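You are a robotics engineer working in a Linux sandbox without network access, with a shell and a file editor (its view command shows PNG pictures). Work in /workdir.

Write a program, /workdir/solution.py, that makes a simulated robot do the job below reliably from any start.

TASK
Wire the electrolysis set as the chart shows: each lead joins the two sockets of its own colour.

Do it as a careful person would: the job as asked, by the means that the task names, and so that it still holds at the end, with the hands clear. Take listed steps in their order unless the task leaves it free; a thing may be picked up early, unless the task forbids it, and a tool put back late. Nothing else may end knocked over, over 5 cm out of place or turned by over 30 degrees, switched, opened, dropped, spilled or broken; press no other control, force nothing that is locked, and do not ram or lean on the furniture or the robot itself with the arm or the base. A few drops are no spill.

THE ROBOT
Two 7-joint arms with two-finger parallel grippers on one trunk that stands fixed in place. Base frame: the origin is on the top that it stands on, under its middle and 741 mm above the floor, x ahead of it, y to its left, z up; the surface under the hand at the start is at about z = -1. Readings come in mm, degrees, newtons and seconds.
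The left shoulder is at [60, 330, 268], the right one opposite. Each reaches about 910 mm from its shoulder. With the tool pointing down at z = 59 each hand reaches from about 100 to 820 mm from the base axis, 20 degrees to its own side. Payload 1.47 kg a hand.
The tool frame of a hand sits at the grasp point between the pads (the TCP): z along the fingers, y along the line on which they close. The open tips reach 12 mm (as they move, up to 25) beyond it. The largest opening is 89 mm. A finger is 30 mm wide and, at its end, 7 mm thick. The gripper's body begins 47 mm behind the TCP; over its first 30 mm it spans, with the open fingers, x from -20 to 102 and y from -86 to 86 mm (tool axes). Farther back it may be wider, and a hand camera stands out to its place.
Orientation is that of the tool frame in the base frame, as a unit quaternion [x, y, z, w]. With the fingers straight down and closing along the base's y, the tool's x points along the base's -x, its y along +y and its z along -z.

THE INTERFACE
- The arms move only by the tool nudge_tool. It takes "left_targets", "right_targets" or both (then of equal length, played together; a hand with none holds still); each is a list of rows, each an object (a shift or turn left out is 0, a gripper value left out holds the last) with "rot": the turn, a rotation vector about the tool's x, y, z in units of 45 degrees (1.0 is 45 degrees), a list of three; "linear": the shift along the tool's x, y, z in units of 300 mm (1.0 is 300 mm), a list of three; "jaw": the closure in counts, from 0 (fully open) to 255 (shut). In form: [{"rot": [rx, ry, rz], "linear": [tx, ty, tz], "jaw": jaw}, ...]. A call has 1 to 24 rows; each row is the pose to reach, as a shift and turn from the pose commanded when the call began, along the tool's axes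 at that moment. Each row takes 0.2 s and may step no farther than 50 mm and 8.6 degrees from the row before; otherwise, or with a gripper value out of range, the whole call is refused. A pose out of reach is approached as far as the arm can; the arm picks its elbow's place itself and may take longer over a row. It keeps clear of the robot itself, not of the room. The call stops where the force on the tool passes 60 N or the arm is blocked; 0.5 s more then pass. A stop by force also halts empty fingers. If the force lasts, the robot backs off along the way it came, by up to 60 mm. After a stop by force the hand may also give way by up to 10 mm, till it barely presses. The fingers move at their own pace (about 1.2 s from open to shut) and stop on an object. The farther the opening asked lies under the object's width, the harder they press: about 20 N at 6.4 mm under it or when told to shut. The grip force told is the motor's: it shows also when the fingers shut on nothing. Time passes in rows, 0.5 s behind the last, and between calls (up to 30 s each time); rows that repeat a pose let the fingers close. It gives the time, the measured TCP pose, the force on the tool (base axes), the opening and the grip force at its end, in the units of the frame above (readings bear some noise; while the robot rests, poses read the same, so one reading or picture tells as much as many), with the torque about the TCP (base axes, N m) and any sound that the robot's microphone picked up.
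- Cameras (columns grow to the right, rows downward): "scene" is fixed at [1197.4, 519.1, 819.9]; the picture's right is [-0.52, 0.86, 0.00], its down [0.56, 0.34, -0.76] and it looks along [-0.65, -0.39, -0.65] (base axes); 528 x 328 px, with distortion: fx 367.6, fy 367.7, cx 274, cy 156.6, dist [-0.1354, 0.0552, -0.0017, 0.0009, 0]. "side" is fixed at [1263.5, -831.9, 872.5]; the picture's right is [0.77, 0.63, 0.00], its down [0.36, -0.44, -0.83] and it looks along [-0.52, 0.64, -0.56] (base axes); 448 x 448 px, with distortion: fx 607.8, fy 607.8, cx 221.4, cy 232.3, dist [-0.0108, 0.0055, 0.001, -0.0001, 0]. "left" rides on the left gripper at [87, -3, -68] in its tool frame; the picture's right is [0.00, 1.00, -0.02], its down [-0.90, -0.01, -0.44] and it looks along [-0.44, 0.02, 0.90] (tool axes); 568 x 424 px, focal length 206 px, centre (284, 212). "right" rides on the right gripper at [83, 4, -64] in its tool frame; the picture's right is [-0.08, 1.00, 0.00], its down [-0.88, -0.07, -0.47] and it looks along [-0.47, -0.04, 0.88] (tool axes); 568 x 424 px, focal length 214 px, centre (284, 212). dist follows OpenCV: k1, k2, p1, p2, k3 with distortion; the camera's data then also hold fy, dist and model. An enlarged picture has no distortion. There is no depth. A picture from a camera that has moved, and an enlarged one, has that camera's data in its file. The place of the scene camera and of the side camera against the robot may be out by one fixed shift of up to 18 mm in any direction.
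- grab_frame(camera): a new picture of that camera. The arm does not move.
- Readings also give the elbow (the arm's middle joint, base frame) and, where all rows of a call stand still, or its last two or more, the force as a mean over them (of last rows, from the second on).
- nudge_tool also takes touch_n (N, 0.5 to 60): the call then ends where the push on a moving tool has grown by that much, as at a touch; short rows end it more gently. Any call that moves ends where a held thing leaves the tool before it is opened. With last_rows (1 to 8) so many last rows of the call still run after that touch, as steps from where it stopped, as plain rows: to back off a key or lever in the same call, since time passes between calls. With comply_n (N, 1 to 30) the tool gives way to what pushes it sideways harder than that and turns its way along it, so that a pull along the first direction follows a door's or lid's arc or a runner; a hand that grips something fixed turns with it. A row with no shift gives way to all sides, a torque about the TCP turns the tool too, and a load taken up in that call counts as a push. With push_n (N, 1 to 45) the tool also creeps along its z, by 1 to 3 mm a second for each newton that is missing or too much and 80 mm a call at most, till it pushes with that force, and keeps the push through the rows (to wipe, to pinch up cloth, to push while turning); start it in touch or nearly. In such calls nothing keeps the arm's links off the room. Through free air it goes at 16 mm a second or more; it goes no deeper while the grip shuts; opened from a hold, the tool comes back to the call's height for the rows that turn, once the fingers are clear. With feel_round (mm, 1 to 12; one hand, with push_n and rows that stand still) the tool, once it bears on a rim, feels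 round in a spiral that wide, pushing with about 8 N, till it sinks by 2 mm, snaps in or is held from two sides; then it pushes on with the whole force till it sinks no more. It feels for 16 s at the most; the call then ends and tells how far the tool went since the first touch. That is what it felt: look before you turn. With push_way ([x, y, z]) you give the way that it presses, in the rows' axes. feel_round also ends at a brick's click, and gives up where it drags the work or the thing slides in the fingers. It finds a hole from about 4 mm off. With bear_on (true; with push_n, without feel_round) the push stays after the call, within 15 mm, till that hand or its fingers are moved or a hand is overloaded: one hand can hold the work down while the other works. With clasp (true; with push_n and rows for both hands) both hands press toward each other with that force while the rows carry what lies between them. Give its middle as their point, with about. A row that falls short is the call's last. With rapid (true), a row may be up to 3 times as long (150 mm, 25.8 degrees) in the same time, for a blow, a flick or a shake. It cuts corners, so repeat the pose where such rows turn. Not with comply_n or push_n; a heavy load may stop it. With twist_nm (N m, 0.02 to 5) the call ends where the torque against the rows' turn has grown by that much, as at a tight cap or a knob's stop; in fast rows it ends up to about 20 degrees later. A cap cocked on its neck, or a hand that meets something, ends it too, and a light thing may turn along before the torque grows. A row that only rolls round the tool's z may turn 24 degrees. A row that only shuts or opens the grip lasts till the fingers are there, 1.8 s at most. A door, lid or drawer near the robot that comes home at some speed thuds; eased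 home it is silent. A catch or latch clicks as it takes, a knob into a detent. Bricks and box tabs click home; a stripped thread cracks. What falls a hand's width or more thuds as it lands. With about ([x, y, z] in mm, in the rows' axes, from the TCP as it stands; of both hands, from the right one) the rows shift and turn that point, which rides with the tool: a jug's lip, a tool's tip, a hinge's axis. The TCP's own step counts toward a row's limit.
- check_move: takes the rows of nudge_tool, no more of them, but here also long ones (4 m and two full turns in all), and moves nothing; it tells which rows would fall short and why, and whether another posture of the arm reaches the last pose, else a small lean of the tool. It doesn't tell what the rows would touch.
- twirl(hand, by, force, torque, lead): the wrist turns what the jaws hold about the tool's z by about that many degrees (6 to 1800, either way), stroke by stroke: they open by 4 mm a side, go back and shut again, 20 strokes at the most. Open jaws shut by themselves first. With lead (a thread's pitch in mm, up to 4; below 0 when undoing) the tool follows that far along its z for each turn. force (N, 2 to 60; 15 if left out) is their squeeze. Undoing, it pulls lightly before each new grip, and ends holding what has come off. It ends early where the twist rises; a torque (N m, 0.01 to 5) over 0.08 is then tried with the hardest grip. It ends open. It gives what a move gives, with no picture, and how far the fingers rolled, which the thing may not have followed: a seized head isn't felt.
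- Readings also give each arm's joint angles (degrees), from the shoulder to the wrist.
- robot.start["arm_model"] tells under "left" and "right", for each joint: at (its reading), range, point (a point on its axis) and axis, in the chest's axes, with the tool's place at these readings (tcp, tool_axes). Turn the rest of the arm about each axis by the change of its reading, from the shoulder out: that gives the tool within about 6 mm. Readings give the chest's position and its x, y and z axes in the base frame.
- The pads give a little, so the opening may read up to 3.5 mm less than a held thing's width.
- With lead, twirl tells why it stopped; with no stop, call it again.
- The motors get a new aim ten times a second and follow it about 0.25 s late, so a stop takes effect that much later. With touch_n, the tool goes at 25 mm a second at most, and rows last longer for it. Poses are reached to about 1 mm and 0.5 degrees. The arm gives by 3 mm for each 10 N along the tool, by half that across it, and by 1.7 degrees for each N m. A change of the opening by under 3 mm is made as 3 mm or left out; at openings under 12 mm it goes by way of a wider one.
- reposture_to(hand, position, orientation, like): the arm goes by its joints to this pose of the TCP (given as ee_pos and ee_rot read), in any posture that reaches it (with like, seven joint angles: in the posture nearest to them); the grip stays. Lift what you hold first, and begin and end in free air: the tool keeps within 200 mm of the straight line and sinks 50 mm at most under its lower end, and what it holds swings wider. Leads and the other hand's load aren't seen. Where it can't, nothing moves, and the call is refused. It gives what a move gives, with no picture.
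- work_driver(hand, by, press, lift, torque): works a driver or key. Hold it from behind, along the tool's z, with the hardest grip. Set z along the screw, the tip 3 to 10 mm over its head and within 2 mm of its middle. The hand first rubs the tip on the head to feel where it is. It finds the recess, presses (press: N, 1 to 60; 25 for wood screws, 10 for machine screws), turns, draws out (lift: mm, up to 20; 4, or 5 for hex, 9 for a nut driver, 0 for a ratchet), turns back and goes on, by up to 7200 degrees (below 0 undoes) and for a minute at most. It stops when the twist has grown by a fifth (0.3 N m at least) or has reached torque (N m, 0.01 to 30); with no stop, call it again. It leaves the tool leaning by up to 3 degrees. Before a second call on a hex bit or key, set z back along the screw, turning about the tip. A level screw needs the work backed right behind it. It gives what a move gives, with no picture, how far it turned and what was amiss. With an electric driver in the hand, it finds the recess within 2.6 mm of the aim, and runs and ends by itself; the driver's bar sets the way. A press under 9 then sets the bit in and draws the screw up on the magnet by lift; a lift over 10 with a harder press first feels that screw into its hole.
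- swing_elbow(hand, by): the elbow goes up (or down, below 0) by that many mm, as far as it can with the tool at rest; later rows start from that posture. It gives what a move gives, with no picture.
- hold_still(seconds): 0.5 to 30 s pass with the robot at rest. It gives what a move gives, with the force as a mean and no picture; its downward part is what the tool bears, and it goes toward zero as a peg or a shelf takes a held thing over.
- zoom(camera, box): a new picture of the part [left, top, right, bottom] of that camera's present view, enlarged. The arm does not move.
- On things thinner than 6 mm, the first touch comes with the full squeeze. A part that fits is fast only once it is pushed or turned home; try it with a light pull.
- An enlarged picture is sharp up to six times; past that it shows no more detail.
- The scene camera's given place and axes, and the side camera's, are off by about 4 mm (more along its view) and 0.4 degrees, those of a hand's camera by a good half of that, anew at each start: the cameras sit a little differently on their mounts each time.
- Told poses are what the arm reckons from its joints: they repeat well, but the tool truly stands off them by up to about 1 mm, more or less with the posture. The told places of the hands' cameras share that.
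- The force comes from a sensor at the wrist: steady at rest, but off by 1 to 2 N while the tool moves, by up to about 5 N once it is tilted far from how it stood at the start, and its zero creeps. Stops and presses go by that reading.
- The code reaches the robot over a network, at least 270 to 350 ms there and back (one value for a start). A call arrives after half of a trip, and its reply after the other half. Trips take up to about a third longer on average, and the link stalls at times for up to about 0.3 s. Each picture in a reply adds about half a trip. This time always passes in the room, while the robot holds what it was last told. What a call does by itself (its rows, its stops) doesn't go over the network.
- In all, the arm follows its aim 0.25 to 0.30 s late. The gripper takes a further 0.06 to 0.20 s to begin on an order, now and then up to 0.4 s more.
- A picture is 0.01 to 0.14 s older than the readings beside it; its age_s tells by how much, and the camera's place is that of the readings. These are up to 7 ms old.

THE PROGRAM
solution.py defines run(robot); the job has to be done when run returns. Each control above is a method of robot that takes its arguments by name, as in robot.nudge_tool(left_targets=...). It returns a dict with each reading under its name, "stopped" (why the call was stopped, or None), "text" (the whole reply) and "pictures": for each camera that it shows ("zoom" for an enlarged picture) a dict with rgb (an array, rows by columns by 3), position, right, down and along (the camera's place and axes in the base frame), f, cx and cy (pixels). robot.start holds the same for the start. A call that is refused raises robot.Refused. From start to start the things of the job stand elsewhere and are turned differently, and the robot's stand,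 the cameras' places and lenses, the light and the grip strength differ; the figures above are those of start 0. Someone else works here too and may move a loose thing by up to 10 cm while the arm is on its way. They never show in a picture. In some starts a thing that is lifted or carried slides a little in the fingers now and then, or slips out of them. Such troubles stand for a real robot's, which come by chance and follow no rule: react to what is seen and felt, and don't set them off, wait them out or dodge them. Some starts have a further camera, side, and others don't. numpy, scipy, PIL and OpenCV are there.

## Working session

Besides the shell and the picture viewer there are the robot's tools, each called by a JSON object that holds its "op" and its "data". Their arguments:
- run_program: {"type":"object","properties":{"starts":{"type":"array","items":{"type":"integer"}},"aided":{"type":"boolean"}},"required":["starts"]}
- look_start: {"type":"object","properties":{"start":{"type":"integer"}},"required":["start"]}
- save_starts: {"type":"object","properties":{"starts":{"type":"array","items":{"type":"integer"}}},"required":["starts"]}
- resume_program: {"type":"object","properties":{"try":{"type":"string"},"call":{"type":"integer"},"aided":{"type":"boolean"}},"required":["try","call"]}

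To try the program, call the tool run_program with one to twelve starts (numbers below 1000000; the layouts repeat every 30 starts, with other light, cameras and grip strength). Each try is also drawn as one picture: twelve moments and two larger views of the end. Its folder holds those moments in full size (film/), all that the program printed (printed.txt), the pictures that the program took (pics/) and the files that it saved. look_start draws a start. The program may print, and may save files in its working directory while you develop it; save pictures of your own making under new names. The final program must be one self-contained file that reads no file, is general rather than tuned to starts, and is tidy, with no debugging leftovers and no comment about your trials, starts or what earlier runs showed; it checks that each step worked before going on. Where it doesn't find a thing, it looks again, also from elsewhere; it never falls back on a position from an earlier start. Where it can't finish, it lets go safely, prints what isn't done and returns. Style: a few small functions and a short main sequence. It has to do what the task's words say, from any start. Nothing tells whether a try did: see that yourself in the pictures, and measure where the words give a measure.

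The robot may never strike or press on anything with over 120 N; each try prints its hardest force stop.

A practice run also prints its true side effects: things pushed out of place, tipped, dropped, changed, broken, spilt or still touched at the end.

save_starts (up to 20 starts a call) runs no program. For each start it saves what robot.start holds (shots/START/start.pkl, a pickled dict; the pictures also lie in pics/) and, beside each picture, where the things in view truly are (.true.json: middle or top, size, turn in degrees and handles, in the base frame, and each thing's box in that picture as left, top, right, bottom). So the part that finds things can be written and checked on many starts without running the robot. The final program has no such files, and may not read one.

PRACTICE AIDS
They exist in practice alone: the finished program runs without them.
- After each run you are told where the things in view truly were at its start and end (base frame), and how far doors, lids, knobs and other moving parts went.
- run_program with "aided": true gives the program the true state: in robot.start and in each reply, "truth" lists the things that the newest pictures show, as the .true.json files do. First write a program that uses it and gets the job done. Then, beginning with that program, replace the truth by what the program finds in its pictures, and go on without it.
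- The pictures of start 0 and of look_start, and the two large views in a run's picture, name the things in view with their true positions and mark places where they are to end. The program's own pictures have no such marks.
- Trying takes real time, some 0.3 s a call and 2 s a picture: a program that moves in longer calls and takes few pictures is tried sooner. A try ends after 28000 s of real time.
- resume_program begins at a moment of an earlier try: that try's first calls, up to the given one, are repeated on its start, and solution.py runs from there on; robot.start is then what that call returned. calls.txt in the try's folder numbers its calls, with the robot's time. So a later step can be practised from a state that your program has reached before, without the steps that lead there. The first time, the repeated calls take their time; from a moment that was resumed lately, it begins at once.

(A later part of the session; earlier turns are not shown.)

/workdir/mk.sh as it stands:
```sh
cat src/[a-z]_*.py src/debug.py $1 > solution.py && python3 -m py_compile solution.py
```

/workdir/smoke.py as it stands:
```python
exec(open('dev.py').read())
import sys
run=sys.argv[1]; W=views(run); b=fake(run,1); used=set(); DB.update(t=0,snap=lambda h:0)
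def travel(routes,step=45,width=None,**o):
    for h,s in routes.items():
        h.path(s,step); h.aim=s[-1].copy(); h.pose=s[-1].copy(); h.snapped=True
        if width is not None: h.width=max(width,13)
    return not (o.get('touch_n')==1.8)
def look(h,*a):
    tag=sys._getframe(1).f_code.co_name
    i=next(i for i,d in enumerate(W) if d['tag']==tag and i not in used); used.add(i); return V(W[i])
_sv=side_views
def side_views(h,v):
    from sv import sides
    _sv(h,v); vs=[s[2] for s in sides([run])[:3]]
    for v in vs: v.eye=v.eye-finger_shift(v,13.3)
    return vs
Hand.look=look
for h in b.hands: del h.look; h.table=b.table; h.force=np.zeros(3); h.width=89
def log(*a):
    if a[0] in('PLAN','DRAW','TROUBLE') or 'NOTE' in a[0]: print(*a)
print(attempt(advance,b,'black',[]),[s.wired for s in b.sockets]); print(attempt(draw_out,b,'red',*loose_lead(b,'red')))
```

{"op": "resume_program", "data": {"try": "038_start120", "call": 223}}

```text
start 120: the program ran to its end; ended at 725 s after 110 calls; force stops 0; side effects: none; picture: runs/041_start120/film.png
truly, at the start (base frame, mm): red lead middle [619.0, 371.0, 4.0]; red plug middle [682.0, 286.0, 6.0], turned -153.0 degrees; red plug middle [645.0, 269.0, 6.0], turned 22.0 degrees; yellow lead middle [618.0, -232.0, 2.0]; yellow plug middle [657.0, -344.0, 6.0], turned -40.0 degrees; yellow plug middle [571.0, -344.0, 6.0], turned -155.0 degrees; blue lead middle [487.0, -238.0, 3.0]; blue plug middle [538.0, -322.0, 6.0], turned -170.0 degrees; blue plug middle [445.0, -359.0, 6.0], turned -16.0 degrees; black lead middle [579.0, 361.0, 2.0]; black plug middle [594.0, 258.0, 6.0], turned -52.0 degrees; black plug middle [554.0, 260.0, 6.0], turned -54.0 degrees; battery block middle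 [390.0, -88.0, 40.0], turned 84.0 degrees; hand electrode middle [423.0, 239.0, 46.0], turned 84.0 degrees; needle dock middle [434.0, 346.0, 68.0], turned 84.0 degrees; foot switch middle [380.0, -194.0, 40.0], turned 84.0 degrees
truly, at the end (base frame, mm): red lead middle [555.0, 215.0, 20.0]; red plug middle [459.0, 102.0, 41.0], turned 94.0 degrees; red plug middle [493.0, 341.0, 41.0], turned -98.0 degrees; yellow lead middle [618.0, -232.0, 2.0]; yellow plug middle [657.0, -344.0, 6.0], turned -40.0 degrees; yellow plug middle [571.0, -344.0, 6.0], turned -155.0 degrees; blue lead middle [556.0, 171.0, 23.0]; blue plug middle [461.0, 148.0, 41.0], turned -90.0 degrees; blue plug middle [479.0, 235.0, 41.0], turned -88.0 degrees; black lead middle [550.0, -51.0, 20.0]; black plug middle [448.0, -94.0, 41.0], turned 97.0 degrees; black plug middle [456.0, 9.0, 41.0], turned -144.0 degrees; hand electrode middle [420.0, 241.0, 46.0], turned 84.0 degrees; needle dock middle [434.0, 347.0, 69.0], turned 84.0 degrees; electrolysis unit middle [399.0, 82.0, 51.0], turned 87.0 degrees; electrolysis board middle [412.0, 76.0, 3.0], turned 84.0 degrees
truly, parts that move: teal mailer right front ear turns from 90 (shut) to 0 (open) degrees: -0 at the start, -0 to -0 on the way, -0 at the end; teal mailer front wall turns from 90 (shut) to 0 (open) degrees: 0 at the start, 0 to 0 on the way, 0 at the end
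All four leads are plugged in.
```

```bash
cd /workdir && python3 sm.py -a '041_*'; grep -v view runs/041_start120/log.txt | grep "held\|pinch\|deeper"| cut -c1-150 | head -40; cp -r src src_v11; sh mk.sh; python3 smoke.py 032_start64 | tail -5
```

```text
== 041_start120 2 steps
533 blu l5 (572,114) gap0 w13 held(-21,17,7) P(15mm,17N,S) e(-2.1,0.5)
633 blu l6 (598,241) [land 0 4] gap0 w13 [deeper [630. 198.]] gap0 w13 held(-26,20,-1) P(15mm,22N,S) e(-0.3,0.1)
  552 pinch left [577.5 107.8  24.4 -44.2   0.1  -0. ] gap 0 width 13.1
  585 held 0.0 3.29 [-21.2   0.   17.2] 7
  655 pinch left [ 595.1  230.7   28.2 -100.4    0.2   -0.3] gap 0 width 13.1
  663 NOTE deeper [630. 198.]
  665 pinch left [ 629.   196.8   24.7 -100.4    0.2    0.3] gap 0 width 13.4
  682 held 0.0 3.28 [-26.   0.  20.] -1
PLAN black right 2 [625.   95.   -0.4] True
True [False, False, True, False, False, False, False, False]
DRAW red left [562.5  228.75  -0.4 ] -83.64128545040438 259.35646900175857 [567.5  418.75  -7.4 ] False
True
```

{"op": "run_program", "data": {"starts": [152,153,154,155,156,157,159,160,162,163,164,165]}}

```text
start 152: the program ran to its end; ended at 1004 s after 496 calls; force stops 0; side effects: none; picture: runs/042_start152/film.png
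truly, at the start (base frame, mm): red lead middle [600.0, 330.0, 1.0]; red plug middle [652.0, 219.0, 2.0], turned 14.0 degrees; red plug middle [627.0, 252.0, 2.0], turned 34.0 degrees; yellow lead middle [696.0, -129.0, -2.0]; yellow plug middle [735.0, -236.0, 2.0], turned -154.0 degrees; yellow plug middle [694.0, -244.0, 2.0], turned -164.0 degrees; blue lead middle [568.0, -152.0, 2.0]; blue plug middle [647.0, -237.0, 1.0], turned -153.0 degrees; blue plug middle [550.0, -266.0, 2.0], turned 70.0 degrees; black lead middle [557.0, 413.0, -2.0]; black plug middle [610.0, 322.0, 2.0], turned -3.0 degrees; black plug middle [518.0, 300.0, 2.0], turned -12.0 degrees; hand electrode middle [418.0, 265.0, 42.0], turned 97.0 degrees; electrolysis unit middle [439.0, 102.0, 47.0], turned 97.0 degrees; wiring chart middle [247.0, 122.0, 121.0], turned 91.0 degrees; needle dock middle [405.0, 370.0, 65.0], turned 97.0 degrees
truly, at the end (base frame, mm): red lead middle [554.0, 270.0, 18.0]; red plug middle [488.0, 137.0, 38.0], turned 102.0 degrees; red plug middle [462.0, 379.0, 38.0], turned -85.0 degrees; yellow lead middle [550.0, -24.0, 17.0]; yellow plug middle [488.0, 89.0, 38.0], turned -81.0 degrees; yellow plug middle [523.0, -159.0, 38.0], turned -113.0 degrees; blue lead middle [568.0, 235.0, 19.0]; blue plug middle [482.0, 183.0, 38.0], turned -76.0 degrees; blue plug middle [476.0, 273.0, 38.0], turned 95.0 degrees; black lead middle [606.0, 18.0, 15.0]; black plug middle [518.0, -55.0, 37.0], turned 110.0 degrees; black plug middle [505.0, 44.0, 38.0], turned -83.0 degrees; hand electrode middle [416.0, 265.0, 42.0], turned 97.0 degrees; foot switch middle [472.0, -166.0, 37.0], turned 97.0 degrees; electrolysis unit middle [433.0, 104.0, 47.0], turned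 99.0 degrees; needle dock middle [403.0, 371.0, 65.0], turned 97.0 degrees
Setback: the yellow plug sat badly in the fingers
Setback: the yellow plug sat badly in the fingers
All four leads are plugged in.

start 153: the program ran to its end; ended at 891 s after 428 calls; force stops 0; side effects: none; picture: runs/042_start153/film.png
truly, at the start (base frame, mm): red lead middle [656.0, 296.0, 0.0]; red plug middle [663.0, 192.0, 2.0], turned 15.0 degrees; red plug middle [688.0, 205.0, 2.0], turned 17.0 degrees; yellow lead middle [691.0, -269.0, -2.0]; yellow plug middle [694.0, -400.0, 2.0], turned -112.0 degrees; yellow plug middle [639.0, -357.0, 2.0], turned -28.0 degrees; blue lead middle [557.0, -253.0, -1.0]; blue plug middle [526.0, -354.0, 2.0], turned 154.0 degrees; blue plug middle [490.0, -335.0, 2.0], turned -29.0 degrees; black lead middle [572.0, 237.0, -2.0]; black plug middle [628.0, 149.0, 2.0], turned -146.0 degrees; black plug middle [553.0, 124.0, 2.0], turned -101.0 degrees; foot switch middle [419.0, -234.0, 36.0], turned 92.0 degrees; battery block middle [416.0, -129.0, 35.0], turned 92.0 degrees; hand electrode middle [407.0, 195.0, 41.0], turned 92.0 degrees; electrolysis unit middle [411.0, 33.0, 46.0], turned 92.0 degrees
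truly, at the end (base frame, mm): red lead middle [538.0, 179.0, 16.0]; red plug middle [463.0, 55.0, 37.0], turned 92.0 degrees; red plug middle [459.0, 299.0, 37.0], turned -92.0 degrees; yellow lead middle [552.0, -107.0, 22.0]; yellow plug middle [469.0, -234.0, 37.0], turned 93.0 degrees; yellow plug middle [456.0, 9.0, 37.0], turned -93.0 degrees; blue lead middle [563.0, 157.0, 27.0]; blue plug middle [463.0, 100.0, 37.0], turned -89.0 degrees; blue plug middle [463.0, 196.0, 37.0], turned -89.0 degrees; black lead middle [569.0, -80.0, 14.0]; black plug middle [476.0, -131.0, 36.0], turned 102.0 degrees; black plug middle [467.0, -37.0, 36.0], turned 99.0 degrees; foot switch middle [417.0, -236.0, 36.0], turned 92.0 degrees; hand electrode middle [405.0, 194.0, 41.0], turned 92.0 degrees; needle dock middle [400.0, 299.0, 63.0], turned 91.0 degrees; battery block middle [416.0, -131.0, 35.0], turned 90.0 degrees
All four leads are plugged in.

start 154: the program ran to its end; ended at 917 s after 424 calls; force stops 0; side effects: none; picture: runs/042_start154/film.png
truly, at the start (base frame, mm): red lead middle [606.0, 281.0, -3.0]; red plug middle [668.0, 180.0, 0.0], turned -165.0 degrees; red plug middle [572.0, 178.0, 0.0], turned 7.0 degrees; yellow lead middle [755.0, -309.0, -6.0]; yellow plug middle [739.0, -420.0, 0.0], turned 146.0 degrees; yellow plug middle [682.0, -401.0, -1.0], turned 156.0 degrees; blue lead middle [604.0, -326.0, -3.0]; blue plug middle [633.0, -427.0, 0.0], turned -174.0 degrees; blue plug middle [593.0, -430.0, 0.0], turned 3.0 degrees; black lead middle [669.0, 190.0, -2.0]; black plug middle [666.0, 86.0, 0.0], turned -18.0 degrees; black plug middle [626.0, 94.0, 0.0], turned -13.0 degrees; wiring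 chart middle [220.0, 48.0, 119.0], turned 94.0 degrees; hand electrode middle [433.0, 139.0, 38.0], turned 92.0 degrees; needle dock middle [430.0, 244.0, 61.0], turned 92.0 degrees; battery block middle [441.0, -185.0, 33.0], turned 92.0 degrees
truly, at the end (base frame, mm): red lead middle [567.0, 125.0, 13.0]; red plug middle [492.0, 0.0, 34.0], turned 94.0 degrees; red plug middle [487.0, 244.0, 34.0], turned -91.0 degrees; yellow lead middle [578.0, -162.0, 21.0]; yellow plug middle [493.0, -289.0, 34.0], turned 90.0 degrees; yellow plug middle [485.0, -46.0, 34.0], turned 91.0 degrees; blue lead middle [590.0, 94.0, 14.0]; blue plug middle [491.0, 45.0, 34.0], turned 93.0 degrees; blue plug middle [489.0, 140.0, 34.0], turned -93.0 degrees; black lead middle [596.0, -138.0, 13.0]; black plug middle [500.0, -183.0, 34.0], turned -135.0 degrees; black plug middle [495.0, -90.0, 34.0], turned -97.0 degrees; foot switch middle [443.0, -290.0, 33.0], turned 92.0 degrees; needle dock middle [430.0, 243.0, 61.0], turned 91.0 degrees; battery block middle [440.0, -185.0, 33.0], turned 92.0 degrees; hand electrode middle [432.0, 139.0, 38.0], turned 91.0 degrees
Setback: the blue plug sat badly in the fingers
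All four leads are plugged in.

start 155: the program ran to its end; ended at 924 s after 438 calls; force stops 0; side effects: none; picture: runs/042_start155/film.png
truly, at the start (base frame, mm): red lead middle [690.0, 204.0, 0.0]; red plug middle [692.0, 109.0, 2.0], turned -24.0 degrees; red plug middle [635.0, 101.0, 2.0], turned -19.0 degrees; yellow lead middle [674.0, -393.0, -1.0]; yellow plug middle [687.0, -487.0, 2.0], turned 168.0 degrees; yellow plug middle [629.0, -516.0, 2.0], turned -29.0 degrees; blue lead middle [555.0, -395.0, 0.0]; blue plug middle [571.0, -515.0, 2.0], turned -177.0 degrees; blue plug middle [489.0, -475.0, 2.0], turned -17.0 degrees; black lead middle [531.0, 176.0, 0.0]; black plug middle [539.0, 72.0, 3.0], turned 37.0 degrees; black plug middle [550.0, 84.0, 2.0], turned -144.0 degrees; hand electrode middle [418.0, 77.0, 41.0], turned 90.0 degrees; needle dock middle [419.0, 180.0, 63.0], turned 90.0 degrees; wiring chart middle [218.0, -52.0, 124.0], turned 89.0 degrees; electrolysis unit middle [417.0, -82.0, 45.0], turned 90.0 degrees
truly, at the end (base frame, mm): red lead middle [549.0, 58.0, 15.0]; red plug middle [469.0, -62.0, 36.0], turned 110.0 degrees; red plug middle [473.0, 179.0, 36.0], turned -94.0 degrees; yellow lead middle [550.0, -225.0, 21.0]; yellow plug middle [460.0, -345.0, 37.0], turned 91.0 degrees; yellow plug middle [460.0, -107.0, 37.0], turned -93.0 degrees; blue lead middle [570.0, 36.0, 28.0]; blue plug middle [471.0, -18.0, 37.0], turned -77.0 degrees; blue plug middle [472.0, 76.0, 36.0], turned -92.0 degrees; black lead middle [569.0, -200.0, 14.0]; black plug middle [473.0, -242.0, 36.0], turned -95.0 degrees; black plug middle [470.0, -152.0, 36.0], turned -129.0 degrees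; battery block middle [413.0, -242.0, 35.0], turned 90.0 degrees; needle dock middle [416.0, 180.0, 63.0], turned 89.0 degrees; foot switch middle [411.0, -345.0, 36.0], turned 89.0 degrees; hand electrode middle [415.0, 76.0, 41.0], turned 90.0 degrees
Setback: the black plug sat badly in the fingers
All four leads are plugged in.

start 156: the program ran to its end; ended at 1170 s after 554 calls; force stops 0; side effects: none; picture: runs/042_start156/film.png
truly, at the start (base frame, mm): red lead middle [612.0, 140.0, 0.0]; red plug middle [657.0, 44.0, 3.0], turned -161.0 degrees; red plug middle [618.0, 32.0, 3.0], turned 16.0 degrees; yellow lead middle [613.0, -382.0, 0.0]; yellow plug middle [631.0, -476.0, 3.0], turned 179.0 degrees; yellow plug middle [608.0, -508.0, 3.0], turned -3.0 degrees; blue lead middle [516.0, -354.0, 1.0]; blue plug middle [529.0, -462.0, 3.0], turned -179.0 degrees; blue plug middle [507.0, -452.0, 3.0], turned 7.0 degrees; black lead middle [601.0, 222.0, 0.0]; black plug middle [627.0, 120.0, 3.0], turned -2.0 degrees; black plug middle [563.0, 117.0, 3.0], turned -12.0 degrees; hand electrode middle [428.0, 55.0, 44.0], turned 82.0 degrees; foot switch middle [365.0, -383.0, 39.0], turned 82.0 degrees; battery block middle [380.0, -276.0, 38.0], turned 82.0 degrees; needle dock middle [444.0, 162.0, 67.0], turned 82.0 degrees
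truly, at the end (base frame, mm): red lead middle [553.0, 16.0, 18.0]; red plug middle [459.0, -98.0, 40.0], turned 83.0 degrees; red plug middle [500.0, 153.0, 40.0], turned -101.0 degrees; yellow lead middle [517.0, -278.0, 24.0]; yellow plug middle [414.0, -390.0, 40.0], turned 79.0 degrees; yellow plug middle [444.0, -143.0, 40.0], turned -102.0 degrees; blue lead middle [562.0, -19.0, 21.0]; blue plug middle [467.0, -51.0, 40.0], turned -98.0 degrees; blue plug middle [486.0, 47.0, 40.0], turned 79.0 degrees; black lead middle [539.0, -255.0, 16.0]; black plug middle [439.0, -285.0, 39.0], turned 91.0 degrees; black plug middle [445.0, -191.0, 39.0], turned -108.0 degrees; needle dock middle [440.0, 162.0, 67.0], turned 82.0 degrees; battery block middle [377.0, -276.0, 38.0], turned 81.0 degrees; foot switch middle [362.0, -383.0, 39.0], turned 82.0 degrees; hand electrode middle [426.0, 55.0, 44.0], turned 82.0 degrees
truly, parts that move: teal mailer right front ear turns from 90 (shut) to 0 (open) degrees: -0 at the start, -0 to -0 on the way, -0 at the end
Setback: there was no room for the fingers round a plug
Setback: the black plug was not in its place
Setback: the blue plug sat badly in the fingers
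Setback: the yellow plug sat badly in the fingers
Setback: the yellow plug could not be gripped
All four leads are plugged in.

start 157: the program ran to its end; ended at 1003 s after 513 calls; force stops 0; side effects: none; picture: runs/042_start157/film.png
truly, at the start (base frame, mm): red lead middle [645.0, 254.0, -2.0]; red plug middle [611.0, 145.0, 1.0], turned 154.0 degrees; red plug middle [601.0, 176.0, 1.0], turned -9.0 degrees; yellow lead middle [625.0, -343.0, 0.0]; yellow plug middle [679.0, -450.0, 1.0], turned -170.0 degrees; yellow plug middle [607.0, -458.0, 1.0], turned -168.0 degrees; blue lead middle [561.0, -337.0, -2.0]; blue plug middle [531.0, -431.0, 1.0], turned 131.0 degrees; blue plug middle [469.0, -411.0, 1.0], turned -44.0 degrees; black lead middle [558.0, 215.0, -3.0]; black plug middle [578.0, 133.0, 1.0], turned -17.0 degrees; black plug middle [555.0, 100.0, 1.0], turned -77.0 degrees; hand electrode middle [388.0, 154.0, 41.0], turned 89.0 degrees; needle dock middle [389.0, 260.0, 65.0], turned 89.0 degrees; electrolysis unit middle [386.0, -10.0, 46.0], turned 89.0 degrees; foot switch middle [384.0, -279.0, 36.0], turned 89.0 degrees
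truly, at the end (base frame, mm): red lead middle [520.0, 137.0, 15.0]; red plug middle [438.0, 14.0, 37.0], turned 94.0 degrees; red plug middle [445.0, 259.0, 37.0], turned -93.0 degrees; yellow lead middle [515.0, -159.0, 23.0]; yellow plug middle [421.0, -281.0, 37.0], turned 88.0 degrees; yellow plug middle [432.0, -33.0, 37.0], turned 104.0 degrees; blue lead middle [541.0, 98.0, 16.0]; blue plug middle [438.0, 61.0, 37.0], turned 91.0 degrees; blue plug middle [444.0, 154.0, 37.0], turned -109.0 degrees; black lead middle [540.0, -131.0, 13.0]; black plug middle [444.0, -177.0, 36.0], turned 103.0 degrees; black plug middle [441.0, -80.0, 37.0], turned -110.0 degrees; needle dock middle [385.0, 260.0, 65.0], turned 89.0 degrees; foot switch middle [369.0, -279.0, 36.0], turned 88.0 degrees; hand electrode middle [384.0, 154.0, 41.0], turned 90.0 degrees; battery block middle [381.0, -176.0, 36.0], turned 89.0 degrees
truly, parts that move: teal mailer front wall turns from 90 (shut) to 0 (open) degrees: -0 at the start, -0 to -0 on the way, -0 at the end; teal mailer left front ear turns from 90 (shut) to 0 (open) degrees: -0 at the start, -0 to -0 on the way, -0 at the end
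Setback: the yellow plug did not find its hole
All four leads are plugged in.

start 159: the program ran to its end; ended at 929 s after 438 calls; force stops 0; side effects: none; picture: runs/042_start159/film.png
truly, at the start (base frame, mm): red lead middle [587.0, 198.0, -1.0]; red plug middle [640.0, 115.0, -1.0], turned -8.0 degrees; red plug middle [585.0, 99.0, -1.0], turned 21.0 degrees; yellow lead middle [549.0, -307.0, -3.0]; yellow plug middle [611.0, -417.0, -1.0], turned -157.0 degrees; yellow plug middle [550.0, -413.0, -1.0], turned -179.0 degrees; blue lead middle [486.0, -304.0, -4.0]; blue plug middle [522.0, -404.0, -1.0], turned -170.0 degrees; blue plug middle [481.0, -410.0, -1.0], turned 7.0 degrees; black lead middle [580.0, 323.0, -5.0]; black plug middle [577.0, 221.0, -1.0], turned 119.0 degrees; black plug middle [541.0, 223.0, -1.0], turned -13.0 degrees; hand electrode middle [417.0, 170.0, 39.0], turned 85.0 degrees; needle dock middle [427.0, 279.0, 62.0], turned 85.0 degrees; electrolysis unit middle [402.0, 3.0, 44.0], turned 85.0 degrees; battery block middle [388.0, -164.0, 33.0], turned 85.0 degrees
truly, at the end (base frame, mm): red lead middle [546.0, 142.0, 14.0]; red plug middle [484.0, 273.0, 35.0], turned -99.0 degrees; red plug middle [456.0, 24.0, 35.0], turned -96.0 degrees; yellow lead middle [523.0, -155.0, 22.0]; yellow plug middle [429.0, -278.0, 35.0], turned 80.0 degrees; yellow plug middle [445.0, -23.0, 35.0], turned 87.0 degrees; blue lead middle [566.0, 109.0, 13.0]; blue plug middle [459.0, 70.0, 35.0], turned 90.0 degrees; blue plug middle [474.0, 165.0, 35.0], turned -97.0 degrees; black lead middle [547.0, -131.0, 12.0]; black plug middle [447.0, -171.0, 34.0], turned -97.0 degrees; black plug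 middle [452.0, -70.0, 34.0], turned 91.0 degrees; needle dock middle [424.0, 279.0, 62.0], turned 85.0 degrees; hand electrode middle [414.0, 170.0, 39.0], turned 85.0 degrees; foot switch middle [378.0, -273.0, 34.0], turned 84.0 degrees; battery block middle [385.0, -165.0, 33.0], turned 84.0 degrees
All four leads are plugged in.

start 160: the program ran to its end; ended at 831 s after 396 calls; force stops 0; side effects: none; picture: runs/042_start160/film.png
truly, at the start (base frame, mm): red lead middle [594.0, 241.0, 2.0]; red plug middle [639.0, 153.0, 5.0], turned 172.0 degrees; red plug middle [605.0, 133.0, 5.0], turned 20.0 degrees; yellow lead middle [694.0, -344.0, 0.0]; yellow plug middle [679.0, -454.0, 5.0], turned 152.0 degrees; yellow plug middle [626.0, -443.0, 5.0], turned 160.0 degrees; blue lead middle [556.0, -282.0, 2.0]; blue plug middle [567.0, -394.0, 5.0], turned 177.0 degrees; blue plug middle [507.0, -377.0, 5.0], turned -15.0 degrees; black lead middle [698.0, 153.0, 1.0]; black plug middle [676.0, 46.0, 5.0], turned -26.0 degrees; black plug middle [618.0, 85.0, 5.0], turned -132.0 degrees; battery block middle [400.0, -196.0, 39.0], turned 90.0 degrees; electrolysis unit middle [399.0, -32.0, 50.0], turned 90.0 degrees; wiring chart middle [204.0, -35.0, 124.0], turned 89.0 degrees; foot switch middle [401.0, -302.0, 40.0], turned 90.0 degrees
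truly, at the end (base frame, mm): red lead middle [533.0, 118.0, 19.0]; red plug middle [456.0, -8.0, 41.0], turned 94.0 degrees; red plug middle [455.0, 238.0, 41.0], turned -92.0 degrees; yellow lead middle [539.0, -176.0, 26.0]; yellow plug middle [450.0, -302.0, 41.0], turned 91.0 degrees; yellow plug middle [449.0, -56.0, 41.0], turned 92.0 degrees; blue lead middle [554.0, 96.0, 31.0]; blue plug middle [456.0, 39.0, 41.0], turned -63.0 degrees; blue plug middle [455.0, 132.0, 41.0], turned -90.0 degrees; black lead middle [558.0, -142.0, 17.0]; black plug middle [461.0, -195.0, 40.0], turned 110.0 degrees; black plug middle [459.0, -103.0, 41.0], turned -119.0 degrees; foot switch middle [398.0, -302.0, 40.0], turned 90.0 degrees; needle dock middle [395.0, 237.0, 68.0], turned 91.0 degrees; battery block middle [398.0, -196.0, 39.0], turned 91.0 degrees; hand electrode middle [395.0, 131.0, 45.0], turned 91.0 degrees
All four leads are plugged in.

start 162: the program ran to its end; ended at 946 s after 444 calls; force stops 0; side effects: none; picture: runs/042_start162/film.png
truly, at the start (base frame, mm): red lead middle [743.0, 98.0, -20.0]; red plug middle [669.0, -5.0, -1.0], turned 141.0 degrees; red plug middle [646.0, 107.0, -1.0], turned 96.0 degrees; yellow lead middle [625.0, -354.0, -4.0]; yellow plug middle [580.0, -472.0, -1.0], turned -126.0 degrees; yellow plug middle [578.0, -439.0, -1.0], turned -16.0 degrees; blue lead middle [485.0, -291.0, -3.0]; blue plug middle [499.0, -394.0, -1.0], turned -177.0 degrees; blue plug middle [458.0, -395.0, -1.0], turned 0.0 degrees; black lead middle [617.0, 225.0, -4.0]; black plug middle [552.0, 138.0, -1.0], turned -145.0 degrees; black plug middle [543.0, 164.0, -1.0], turned -40.0 degrees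; battery block middle [386.0, -185.0, 34.0], turned 88.0 degrees; foot switch middle [382.0, -286.0, 34.0], turned 88.0 degrees; electrolysis unit middle [391.0, -28.0, 44.0], turned 88.0 degrees; hand electrode middle [395.0, 128.0, 39.0], turned 88.0 degrees
truly, at the end (base frame, mm): red lead middle [532.0, 107.0, 13.0]; red plug middle [447.0, -8.0, 35.0], turned 89.0 degrees; red plug middle [457.0, 227.0, 35.0], turned -97.0 degrees; yellow lead middle [526.0, -173.0, 18.0]; yellow plug middle [430.0, -288.0, 35.0], turned 91.0 degrees; yellow plug middle [438.0, -55.0, 35.0], turned -94.0 degrees; blue lead middle [550.0, 85.0, 25.0]; blue plug middle [449.0, 38.0, 35.0], turned 84.0 degrees; blue plug middle [454.0, 127.0, 35.0], turned -92.0 degrees; black lead middle [543.0, -151.0, 10.0]; black plug middle [445.0, -187.0, 35.0], turned -96.0 degrees; black plug middle [445.0, -102.0, 35.0], turned 161.0 degrees; needle dock middle [396.0, 230.0, 62.0], turned 88.0 degrees; foot switch middle [379.0, -287.0, 34.0], turned 88.0 degrees; hand electrode middle [394.0, 129.0, 39.0], turned 89.0 degrees; battery block middle [383.0, -185.0, 34.0], turned 88.0 degrees
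truly, parts that move: teal mailer right front ear turns from 90 (shut) to 0 (open) degrees: -0 at the start, -0 to -0 on the way, -0 at the end
Setback: there was no room for the fingers round a plug
All four leads are plugged in.

start 163: the program ran to its end; ended at 983 s after 465 calls; force stops 0; side effects: none; picture: runs/042_start163/film.png
truly, at the start (base frame, mm): red lead middle [613.0, 105.0, -5.0]; red plug middle [570.0, 32.0, -2.0], turned 24.0 degrees; red plug middle [586.0, 2.0, -3.0], turned -38.0 degrees; yellow lead middle [656.0, -428.0, -7.0]; yellow plug middle [676.0, -546.0, -3.0], turned -27.0 degrees; yellow plug middle [622.0, -532.0, -3.0], turned -78.0 degrees; blue lead middle [545.0, -434.0, -5.0]; blue plug middle [500.0, -534.0, -3.0], turned -24.0 degrees; blue plug middle [527.0, -522.0, -3.0], turned -19.0 degrees; black lead middle [586.0, 176.0, -6.0]; black plug middle [655.0, 93.0, -3.0], turned -158.0 degrees; black plug middle [608.0, 76.0, -3.0], turned 163.0 degrees; battery block middle [393.0, -246.0, 30.0], turned 88.0 degrees; foot switch middle [389.0, -348.0, 31.0], turned 88.0 degrees; wiring chart middle [202.0, 2.0, 114.0], turned 90.0 degrees; electrolysis unit middle [400.0, -89.0, 41.0], turned 88.0 degrees
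truly, at the end (base frame, mm): red lead middle [513.0, 48.0, 19.0]; red plug middle [448.0, -70.0, 32.0], turned 91.0 degrees; red plug middle [464.0, 168.0, 32.0], turned -96.0 degrees; yellow lead middle [529.0, -234.0, 17.0]; yellow plug middle [438.0, -351.0, 32.0], turned 85.0 degrees; yellow plug middle [439.0, -114.0, 32.0], turned -104.0 degrees; blue lead middle [555.0, 16.0, 13.0]; blue plug middle [450.0, -25.0, 32.0], turned 90.0 degrees; blue plug middle [460.0, 67.0, 32.0], turned -95.0 degrees; black lead middle [548.0, -204.0, 9.0]; black plug middle [451.0, -249.0, 31.0], turned 98.0 degrees; black plug middle [447.0, -159.0, 32.0], turned -99.0 degrees; needle dock middle [407.0, 170.0, 58.0], turned 88.0 degrees; battery block middle [392.0, -246.0, 30.0], turned 87.0 degrees; foot switch middle [389.0, -348.0, 31.0], turned 87.0 degrees; hand electrode middle [403.0, 70.0, 36.0], turned 88.0 degrees
truly, parts that move: teal mailer right inner wall turns from 90 (shut) to 0 (open) degrees: 0 at the start, 0 to 0 on the way, 0 at the end; teal mailer front wall turns from 90 (shut) to 0 (open) degrees: 0 at the start, 0 to 0 on the way, 0 at the end
Setback: the blue plug sat badly in the fingers
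All four leads are plugged in.

start 164: the program ran to its end; ended at 847 s after 400 calls; force stops 0; side effects: none; picture: runs/042_start164/film.png
truly, at the start (base frame, mm): red lead middle [670.0, 229.0, -5.0]; red plug middle [640.0, 119.0, -3.0], turned 157.0 degrees; red plug middle [597.0, 160.0, -3.0], turned -32.0 degrees; yellow lead middle [679.0, -296.0, -6.0]; yellow plug middle [633.0, -410.0, -2.0], turned -45.0 degrees; yellow plug middle [626.0, -375.0, -2.0], turned -29.0 degrees; blue lead middle [506.0, -268.0, -4.0]; blue plug middle [482.0, -379.0, -2.0], turned 112.0 degrees; blue plug middle [497.0, -350.0, -3.0], turned -167.0 degrees; black lead middle [611.0, 324.0, -6.0]; black plug middle [594.0, 207.0, -2.0], turned -30.0 degrees; black plug middle [541.0, 258.0, -2.0], turned 167.0 degrees; foot switch middle [406.0, -233.0, 31.0], turned 92.0 degrees; battery block middle [403.0, -126.0, 31.0], turned 92.0 degrees; hand electrode middle [391.0, 204.0, 36.0], turned 92.0 degrees; electrolysis unit middle [397.0, 39.0, 41.0], turned 92.0 degrees
truly, at the end (base frame, mm): red lead middle [524.0, 193.0, 12.0]; red plug middle [450.0, 65.0, 32.0], turned 97.0 degrees; red plug middle [444.0, 312.0, 32.0], turned -91.0 degrees; yellow lead middle [537.0, -100.0, 18.0]; yellow plug middle [455.0, -232.0, 32.0], turned 90.0 degrees; yellow plug middle [446.0, 19.0, 32.0], turned -89.0 degrees; blue lead middle [535.0, 154.0, 13.0]; blue plug middle [448.0, 109.0, 32.0], turned 92.0 degrees; blue plug middle [447.0, 206.0, 32.0], turned 87.0 degrees; black lead middle [557.0, -67.0, 9.0]; black plug middle [462.0, -124.0, 31.0], turned 117.0 degrees; black plug middle [457.0, -25.0, 32.0], turned -106.0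 degrees; foot switch middle [405.0, -233.0, 31.0], turned 91.0 degrees; hand electrode middle [390.0, 204.0, 36.0], turned 92.0 degrees; needle dock middle [387.0, 311.0, 58.0], turned 92.0 degrees; battery block middle [402.0, -126.0, 31.0], turned 92.0 degrees
All four leads are plugged in.

start 165: the program ran to its end; ended at 1194 s after 547 calls; force stops 0; side effects: none; picture: runs/042_start165/film.png
truly, at the start (base frame, mm): red lead middle [641.0, 236.0, -4.0]; red plug middle [637.0, 137.0, -1.0], turned 157.0 degrees; red plug middle [562.0, 143.0, 0.0], turned -34.0 degrees; yellow lead middle [692.0, -319.0, -13.0]; yellow plug middle [662.0, -439.0, 1.0], turned 160.0 degrees; yellow plug middle [617.0, -398.0, -1.0], turned 150.0 degrees; blue lead middle [551.0, -313.0, -3.0]; blue plug middle [576.0, -416.0, -1.0], turned 179.0 degrees; blue plug middle [505.0, -418.0, 0.0], turned -15.0 degrees; black lead middle [542.0, 262.0, -4.0]; black plug middle [535.0, 147.0, 0.0], turned -166.0 degrees; black plug middle [519.0, 177.0, 0.0], turned -4.0 degrees; battery block middle [403.0, -204.0, 34.0], turned 94.0 degrees; electrolysis unit middle [392.0, -41.0, 45.0], turned 94.0 degrees; wiring chart middle [198.0, -46.0, 125.0], turned 89.0 degrees; hand electrode middle [381.0, 122.0, 40.0], turned 94.0 degrees
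truly, at the end (base frame, mm): red lead middle [516.0, 115.0, 14.0]; red plug middle [445.0, -13.0, 36.0], turned 97.0 degrees; red plug middle [432.0, 231.0, 36.0], turned -89.0 degrees; yellow lead middle [540.0, -175.0, 23.0]; yellow plug middle [461.0, -306.0, 36.0], turned 95.0 degrees; yellow plug middle [441.0, -61.0, 36.0], turned 94.0 degrees; blue lead middle [540.0, 88.0, 15.0]; blue plug middle [443.0, 33.0, 36.0], turned 96.0 degrees; blue plug middle [437.0, 126.0, 36.0], turned -89.0 degrees; black lead middle [551.0, -153.0, 15.0]; black plug middle [455.0, -107.0, 36.0], turned -93.0 degrees; black plug middle [461.0, -203.0, 36.0], turned 92.0 degrees; foot switch middle [409.0, -310.0, 35.0], turned 94.0 degrees; battery block middle [398.0, -205.0, 34.0], turned 91.0 degrees; needle dock middle [372.0, 228.0, 63.0], turned 94.0 degrees; hand electrode middle [378.0, 122.0, 40.0], turned 94.0 degrees
truly, parts that move: teal mailer front wall turns from 90 (shut) to 0 (open) degrees: -0 at the start, -0 to -0 on the way, -0 at the end; teal mailer left front ear turns from 90 (shut) to 0 (open) degrees: -0 at the start, -0 to -0 on the way, -0 at the end; teal mailer right front ear turns from 90 (shut) to 0 (open) degrees: -0 at the start, -0 to -0 on the way, -0 at the end
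Setback: the black plug sat badly in the fingers
Setback: the black plug sat badly in the fingers
Setback: the blue plug sat badly in the fingers
Setback: the blue plug sat badly in the fingers
All four leads are plugged in.
```

```bash
cd /workdir; python3 sm.py '042_*' | cut -c1-250
```

```text
== 042_start152 12 steps
232 red l7 (631,232) [land 0 14 land 44 0 shift -5 shift -3] gap0 w14 held(-20,19,3) P(15mm,18N,S) e(-1.2,-0.0)
567 blu l6 (598,280) [land 0 4] gap0 w14 [deeper [632. 248.]] gap0 w14 held(-27,20,2) P(14mm,12N,S) e(-0.3,0.9)
756 yel r3 (654,-332) relay [unwind 232] gap0 w14
808 yel l3 (629,74) [land 0 4] gap0 w14 [deeper [602. 43.]] gap0 w13 held(-16,16,-3 s2.0) [T: the yellow plug sat badly in the fingers]
872 yel l3 (596,51) gap0 w13 held(-18,12,9 s2.5) [T: the yellow plug sat badly in the fingers]
== 042_start153 9 steps
58 bla l2 (554,121) gap0 w13 held(-21,20,0) P(2mm,14N) e(-0.1,-0.1) P(8mm,14N,S) e(-1.0,-0.2)
249 red l7 (688,205) [land 0 5] gap0 w13 [deeper [696. 167.]] gap0 w13 held(-21,20,-1) P(1mm,12N) e(0.5,-1.1) hole(-1.2,-2.9,0.25) P(13mm,8N,S) e(-1.4,-0.9)
== 042_start154 10 steps
477 blu l5 (614,49) gap0 w13 held(-19,18,7) [T: the blue plug sat badly in the fingers]
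== 042_start155 10 steps
61 bla r1 (540,71) [land 0 13 land -40 0] gap0 w13 held(-16,22,-11 s1.0) [T: the black plug sat badly in the fingers]
== 042_start156 15 steps
55 bla r2 (562,116) [land 0 3] gap0 w14 [deeper [573. 66.]] gap0 w14 held(-20,19,1) P(12mm,16N,S) e(1.4,0.1)
170 bla r1 (614,-450) [land 0 12 land 24 14 land -24 11] [T: there was no room for the fingers round a plug]
199 bla r1 (608,-425) [T: the black plug was not in its place]
215 DRAW bla r (609,-376) gap0 w3
517 blu r5 (530,-461) relay [land 0 11 land 40 0 shift -3] gap0 w14
582 blu l5 (586,-58) gap0 w13 held(-20,15,13) [T: the blue plug sat badly in the fingers]
761 blu l6 (598,25) [land 0 4] gap0 w14 [deeper [634. -6.]] gap0 w13 held(-23,18,5) P(15mm,16N,S) e(-1.3,0.2)
856 yel r3 (608,-494) [land 0 6 land 36 0 shift -4] gap0 w14 held(-23,16,9) [T: the yellow plug sat badly in the fingers]
1047 yel r0 (561,-291) [land 0 5] gap0 w3 [T: the yellow plug could not be gripped]
== 042_start157 10 steps
60 bla l2 (558,99) [land 0 11 land -24 0 shift -6 shift -1] gap0 w14 held(-18,20,1) P(12mm,18N,S) e(0.1,0.8)
767 yel r0 (585,-274) gap0 w14 held(-21,20,0) P(2mm,14N) e(0.0,-2.7) hole(0.1,-3.4,0.25) P(3mm,12N) e(-0.4,0.1) hole(-0.2,-2.9,0.21) P(2mm,12N) e(-0.2,-2.4) hole(-0.5,-2.4,0.25) P(2mm,11N) e(-0.1,-2.0) P(3mm,14N) e(1.1,-3.0) [T: the yellow 
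== 042_start159 10 steps
59 bla l2 (541,221) [land 0 4] gap0 w14 [deeper [632. 251.]] gap0 w14 held(-25,20,-2) P(11mm,19N,S) e(-0.1,0.3)
174 DRAW bla r (535,-119) gap0 w3
== 042_start160 9 steps
== 042_start162 11 steps
59 bla l2 (544,162) [land 0 10 land 24 0] gap0 w13 held(-24,20,-1) P(12mm,8N,S) e(0.3,0.8)
165 bla r1 (488,-111) [land 0 6 land 24 6] [T: there was no room for the fingers round a plug]
191 DRAW bla r (519,-138) gap0 w3
733 yel r3 (582,-432) [land 0 5] gap0 w13 [deeper [ 545. -403.]] gap0 w13 held(-24,20,0) P(36mm,19N,S) e(1.6,-0.2)
== 042_start163 10 steps
58 bla r2 (608,74) [land 0 4] gap0 w13 [deeper [548. 86.]] gap0 w13 held(-26,20,1) P(9mm,17N,S) e(0.8,-0.0)
254 red l7 (592,-2) [land 0 13 land -24 0 shift -3] gap0 w13 held(-22,20,-1) P(14mm,23N,S) e(-0.4,0.1)
457 blu r5 (499,-538) relay [land 0 12 land -24 0 shift 10 shift 1] gap0 w13
523 blu l5 (576,-21) gap0 w13 held(-22,15,13) [T: the blue plug sat badly in the fingers]
== 042_start164 9 steps
407 blu r5 (485,-379) relay [land 0 13 land -24 0 shift 9 shift 7 shift 7] gap0 w13
== 042_start165 13 steps
59 bla l2 (518,174) [land 0 6 land 24 0 shift -12] gap0 w14 held(-17,20,-1 s2.1) [T: the black plug sat badly in the fingers]
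153 bla r2 (535,-90) [land 0 15 land -24 0] gap0 w14 held(-17,20,0 s2.0) [T: the black plug sat badly in the fingers]
658 blu l5 (561,39) gap0 w14 held(-19,16,6) [T: the blue plug sat badly in the fingers]
735 blu l5 (544,-12) gap0 w14 held(-20,18,6) [T: the blue plug sat badly in the fingers]
```

View /workdir/runs/042_start157/film.png

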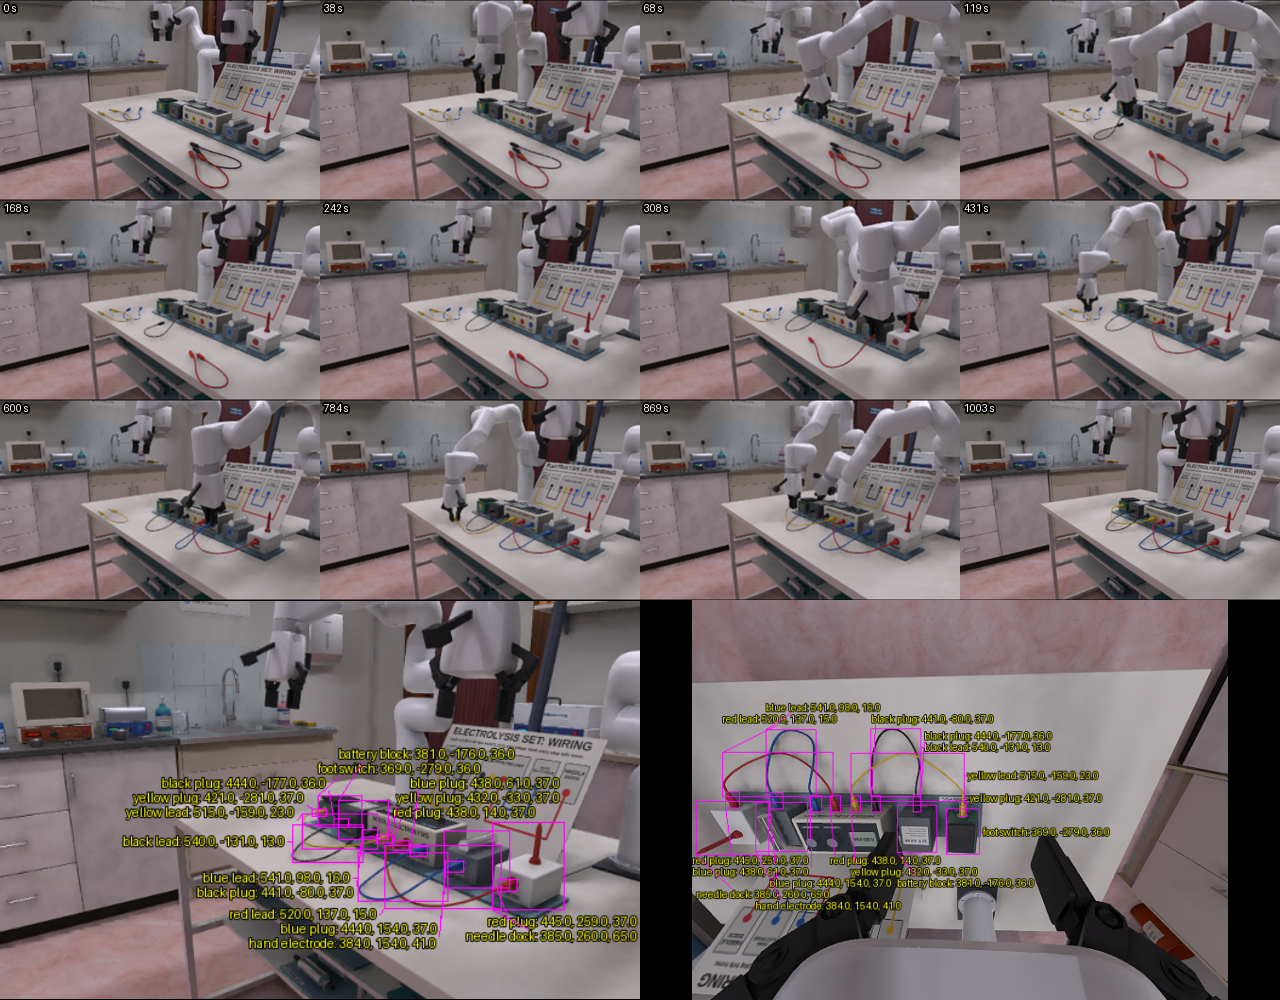

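```bash
cd /workdir && awk '$1>=767' runs/042_start157/log.txt | cut -c1-130 | grep -v "survey\|side_v" | head -75
```

```text
  767 plug yellow 0.88 [ 585.  -273.8    1.5] -100.0 clutter 0.0
  767 PLAN yellow right 0 [ 585.  -273.8    1.5] True
  771 view 78 measure right
  774 view 79 measure right
  774 socket [ 433.8 -280.3   37.1] -0.64 11.35 0 0.67 1.11
  778 view 80 look_down right
  778 fine 0.91 [ 585.  -275.2    1.5] -100.0
  786 pinch right [ 586.8 -265.    20.8   80.1    0.     0.2] gap 0 width 13.6
  801 held 0.0 3.46 [-21.    0.   20.2] 0
  816 backed 6.11 -0.55 [ 0.3 -0.4 -0.2]
  818 view 84 line_up right
  818 hole [0.  0.1 0. ] 0.2
  819 push 0.0 -3.76 -0.12 0.96 [0. 0. 0.] [ 0.3 -0.4 -0.2] 0.0 13.6 False
  821 push -0.1 -1.66 -0.1 -0.54 [-0.1  0.2  0.1] [ 0.9  0.  -0.5] 0.0 13.6 False
  822 push -0.0 1.83 0.24 0.46 [0.  0.3 0.2] [ 0.9  0.1 -0.5] 0.0 13.6 False
  824 push 4.01 1.84 0.14 -0.74 [ 4.  -0.5  0.1] [ 0.7  0.1 -0.4] 0.0 13.6 False
  825 push 6.01 1.84 -0.15 -2.14 [ 6.  -0.6 -0.1] [-0.6 -0.2 -0.1] 0.5 13.6 False
  827 push 8.1 1.64 -0.04 -2.54 [ 8.1  0.3 -0.8] [-2.8  0.8  0.3] 2.3 13.6 False
  828 push 10.3 1.64 -0.23 -2.64 [10.3 -0.1  0.3] [-5.8  1.6  0.1] 2.7 13.6 False
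  830 push 14.29 1.94 0.08 -3.04 [14.3  0.4  0.2] [-8.8  1.4  0.5] 3.4 13.6 False
  831 eased [-0.2  0.1  0. ] 0.04 -2.74 [-4.9  2.5  1.1]
  834 view 85 line_up right
  834 hole [ 0.   0.1 -3.4] 0.25
  836 push 0.0 -4.77 0.18 -0.24 [0. 0. 0.] [-4.9  2.5  1.1] 0.0 13.6 False
  837 push 0.1 -1.76 -0.19 0.26 [ 0.1 -0.2  0.1] [-4.4  2.2  1. ] -0.2 13.6 False
  839 push -0.1 1.33 0.24 0.26 [-0.1  0.1 -0.1] [-4.4  2.   0.8] -0.3 13.6 False
  840 push 2.6 2.63 -0.04 -0.04 [ 2.6  0.  -1. ] [-3.1  0.2  0. ] -0.3 13.6 False
  842 push 7.81 2.93 0.16 0.16 [ 7.8 -0.5 -4.1] [-3.2  0.4  0.3] -0.2 13.6 False
  843 push 9.2 3.03 0.19 0.06 [ 9.2 -0.4 -4.3] [-4.8  1.   0.7] 1.8 13.6 False
  844 push 11.6 3.23 -0.01 0.46 [11.6 -0.5 -4.7] [-7.   1.7  0.1] 1.9 13.6 False
  846 eased [-0.3 -0.1  0.2] -0.43 0.06 [-3.8  0.1 -0.1]
  849 view 86 line_up right
  849 hole [ 0.  -0.2 -2.9] 0.21
  851 push 0.0 -3.88 -0.7 0.06 [0. 0. 0.] [-3.8  0.1 -0.1] 0.0 13.6 False
  852 push 0.0 -1.68 -0.37 0.16 [0.  0.  0.1] [-3.4 -0.2 -0.1] -0.2 13.6 False
  854 push 0.2 1.51 0.26 0.06 [ 0.2  0.  -0.1] [-3.3 -0.2 -0.2] -0.2 13.6 False
  855 push 4.51 1.62 -0.14 -0.34 [ 4.5 -0.6 -0.8] [-2.3  0.1 -0.4] -0.2 13.6 False
  857 push 8.1 1.62 -0.03 -1.34 [ 8.1 -0.3 -1. ] [-2.6  0.5 -0.3] 0.3 13.6 False
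  858 push 9.5 1.82 0.19 -1.84 [ 9.5  0.2 -1.2] [-4.8  1.3  0.7] 1.9 13.6 False
  860 push 11.6 1.81 0.3 -2.34 [11.6 -0.5 -0.4] [-7.   1.5  0.2] 2.7 13.6 False
  861 eased [-0.1  0.1  0.2] -0.24 -2.44 [-3.3  0.   0.8]
  864 view 87 line_up right
  864 hole [ 0.  -0.5 -2.4] 0.25
  866 push 0.0 -3.71 -0.32 0.06 [0. 0. 0.] [-3.3  0.   0.8] 0.0 13.6 False
  867 push -0.2 -1.12 0.31 0.46 [-0.2  0.1  0. ] [-3.2  0.1  0.6] -0.2 13.6 False
  869 push -0.0 1.58 0.34 -0.54 [ 0.   0.1 -0.1] [-2.9  0.   0.7] -0.3 13.6 False
  870 push 3.81 2.08 0.04 -0.94 [ 3.8 -0.9  0.1] [-1.8 -0.4  0.1] -0.3 13.6 False
  872 push 7.6 2.09 -0.15 -1.54 [ 7.6 -0.1 -1.5] [-2.3  0.   0.2] 0.1 13.6 False
  873 push 8.6 1.98 0.16 -1.94 [ 8.6  0.1 -0.7] [-3.5  0.9  0.4] 1.7 13.6 False
  874 push 11.31 1.89 -0.03 -2.24 [11.3 -1.1 -0.7] [-5.5  1.1 -0.2] 2.3 13.6 False
  876 eased [ 0.  -0.1  0. ] -0.06 -2.04 [-3.   1.6  0.9]
  879 view 88 line_up right
  879 hole [ 0.  -0.3 -1.6] 0.25
  881 push 0.0 -3.31 -0.2 -0.54 [0. 0. 0.] [-3.   1.6  0.9] 0.0 13.6 False
  882 push -0.0 -1.22 0.32 -0.34 [0.  0.1 0.2] [-2.  0.  0.] -0.2 13.6 False
  884 push -0.6 2.09 0.06 -0.04 [-0.6  0.   0.4] [-1.9 -0.3  0.1] -0.2 13.6 False
  885 push 2.21 2.79 -0.03 -0.44 [ 2.2 -0.5 -0.4] [-1.7 -0.2 -0.1] -0.2 13.6 False
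  886 push 5.7 2.89 0.07 -1.54 [ 5.7 -0.3 -0.7] [-2.1  0.2  0.1] -0.1 13.6 False
  888 push 7.7 2.78 0.48 -1.84 [ 7.7 -0.1 -0.4] [-3.5  0.8 -0.1] 1.4 13.6 False
  889 push 9.9 2.78 0.6 -1.84 [ 9.9 -0.2  0.5] [-4.9  0.9 -0.1] 2.4 13.6 False
  891 push 13.7 2.98 0.8 -2.44 [13.7 -0.1 -0.6] [-8.5  2.8  0.8] 3.0 13.6 False
  892 eased [-0.3  0.1  0.2] 1.08 -3.04 [-3.5  0.1  0.4]
  910 TROUBLE the yellow plug did not find its hole
  914 plug yellow 0.85 [ 533.8 -277.5    1.5] -130.0 clutter 0.0
  914 PLAN yellow right 0 [ 533.8 -277.5    1.5] True
  919 view 91 measure right
  921 view 92 measure right
  921 socket [ 419.9 -281.5   37.1] -1.9 11.36 0 0.67 1.28
  925 view 93 look_down right
  925 fine 0.91 [ 531.8 -277.     1.5] -136.0
  933 pinch right [ 539.9 -269.5   20.7   44.     0.1    0.1] gap 0 width 13.6
  947 held 0.0 3.7 [-21.8   0.   20.2] -1
  961 backed 5.85 -0.47 [ 0.2 -0.4 -0.4]
  963 view 97 line_up right
  963 hole [ 0.   0.  -0.2] 0.25
```

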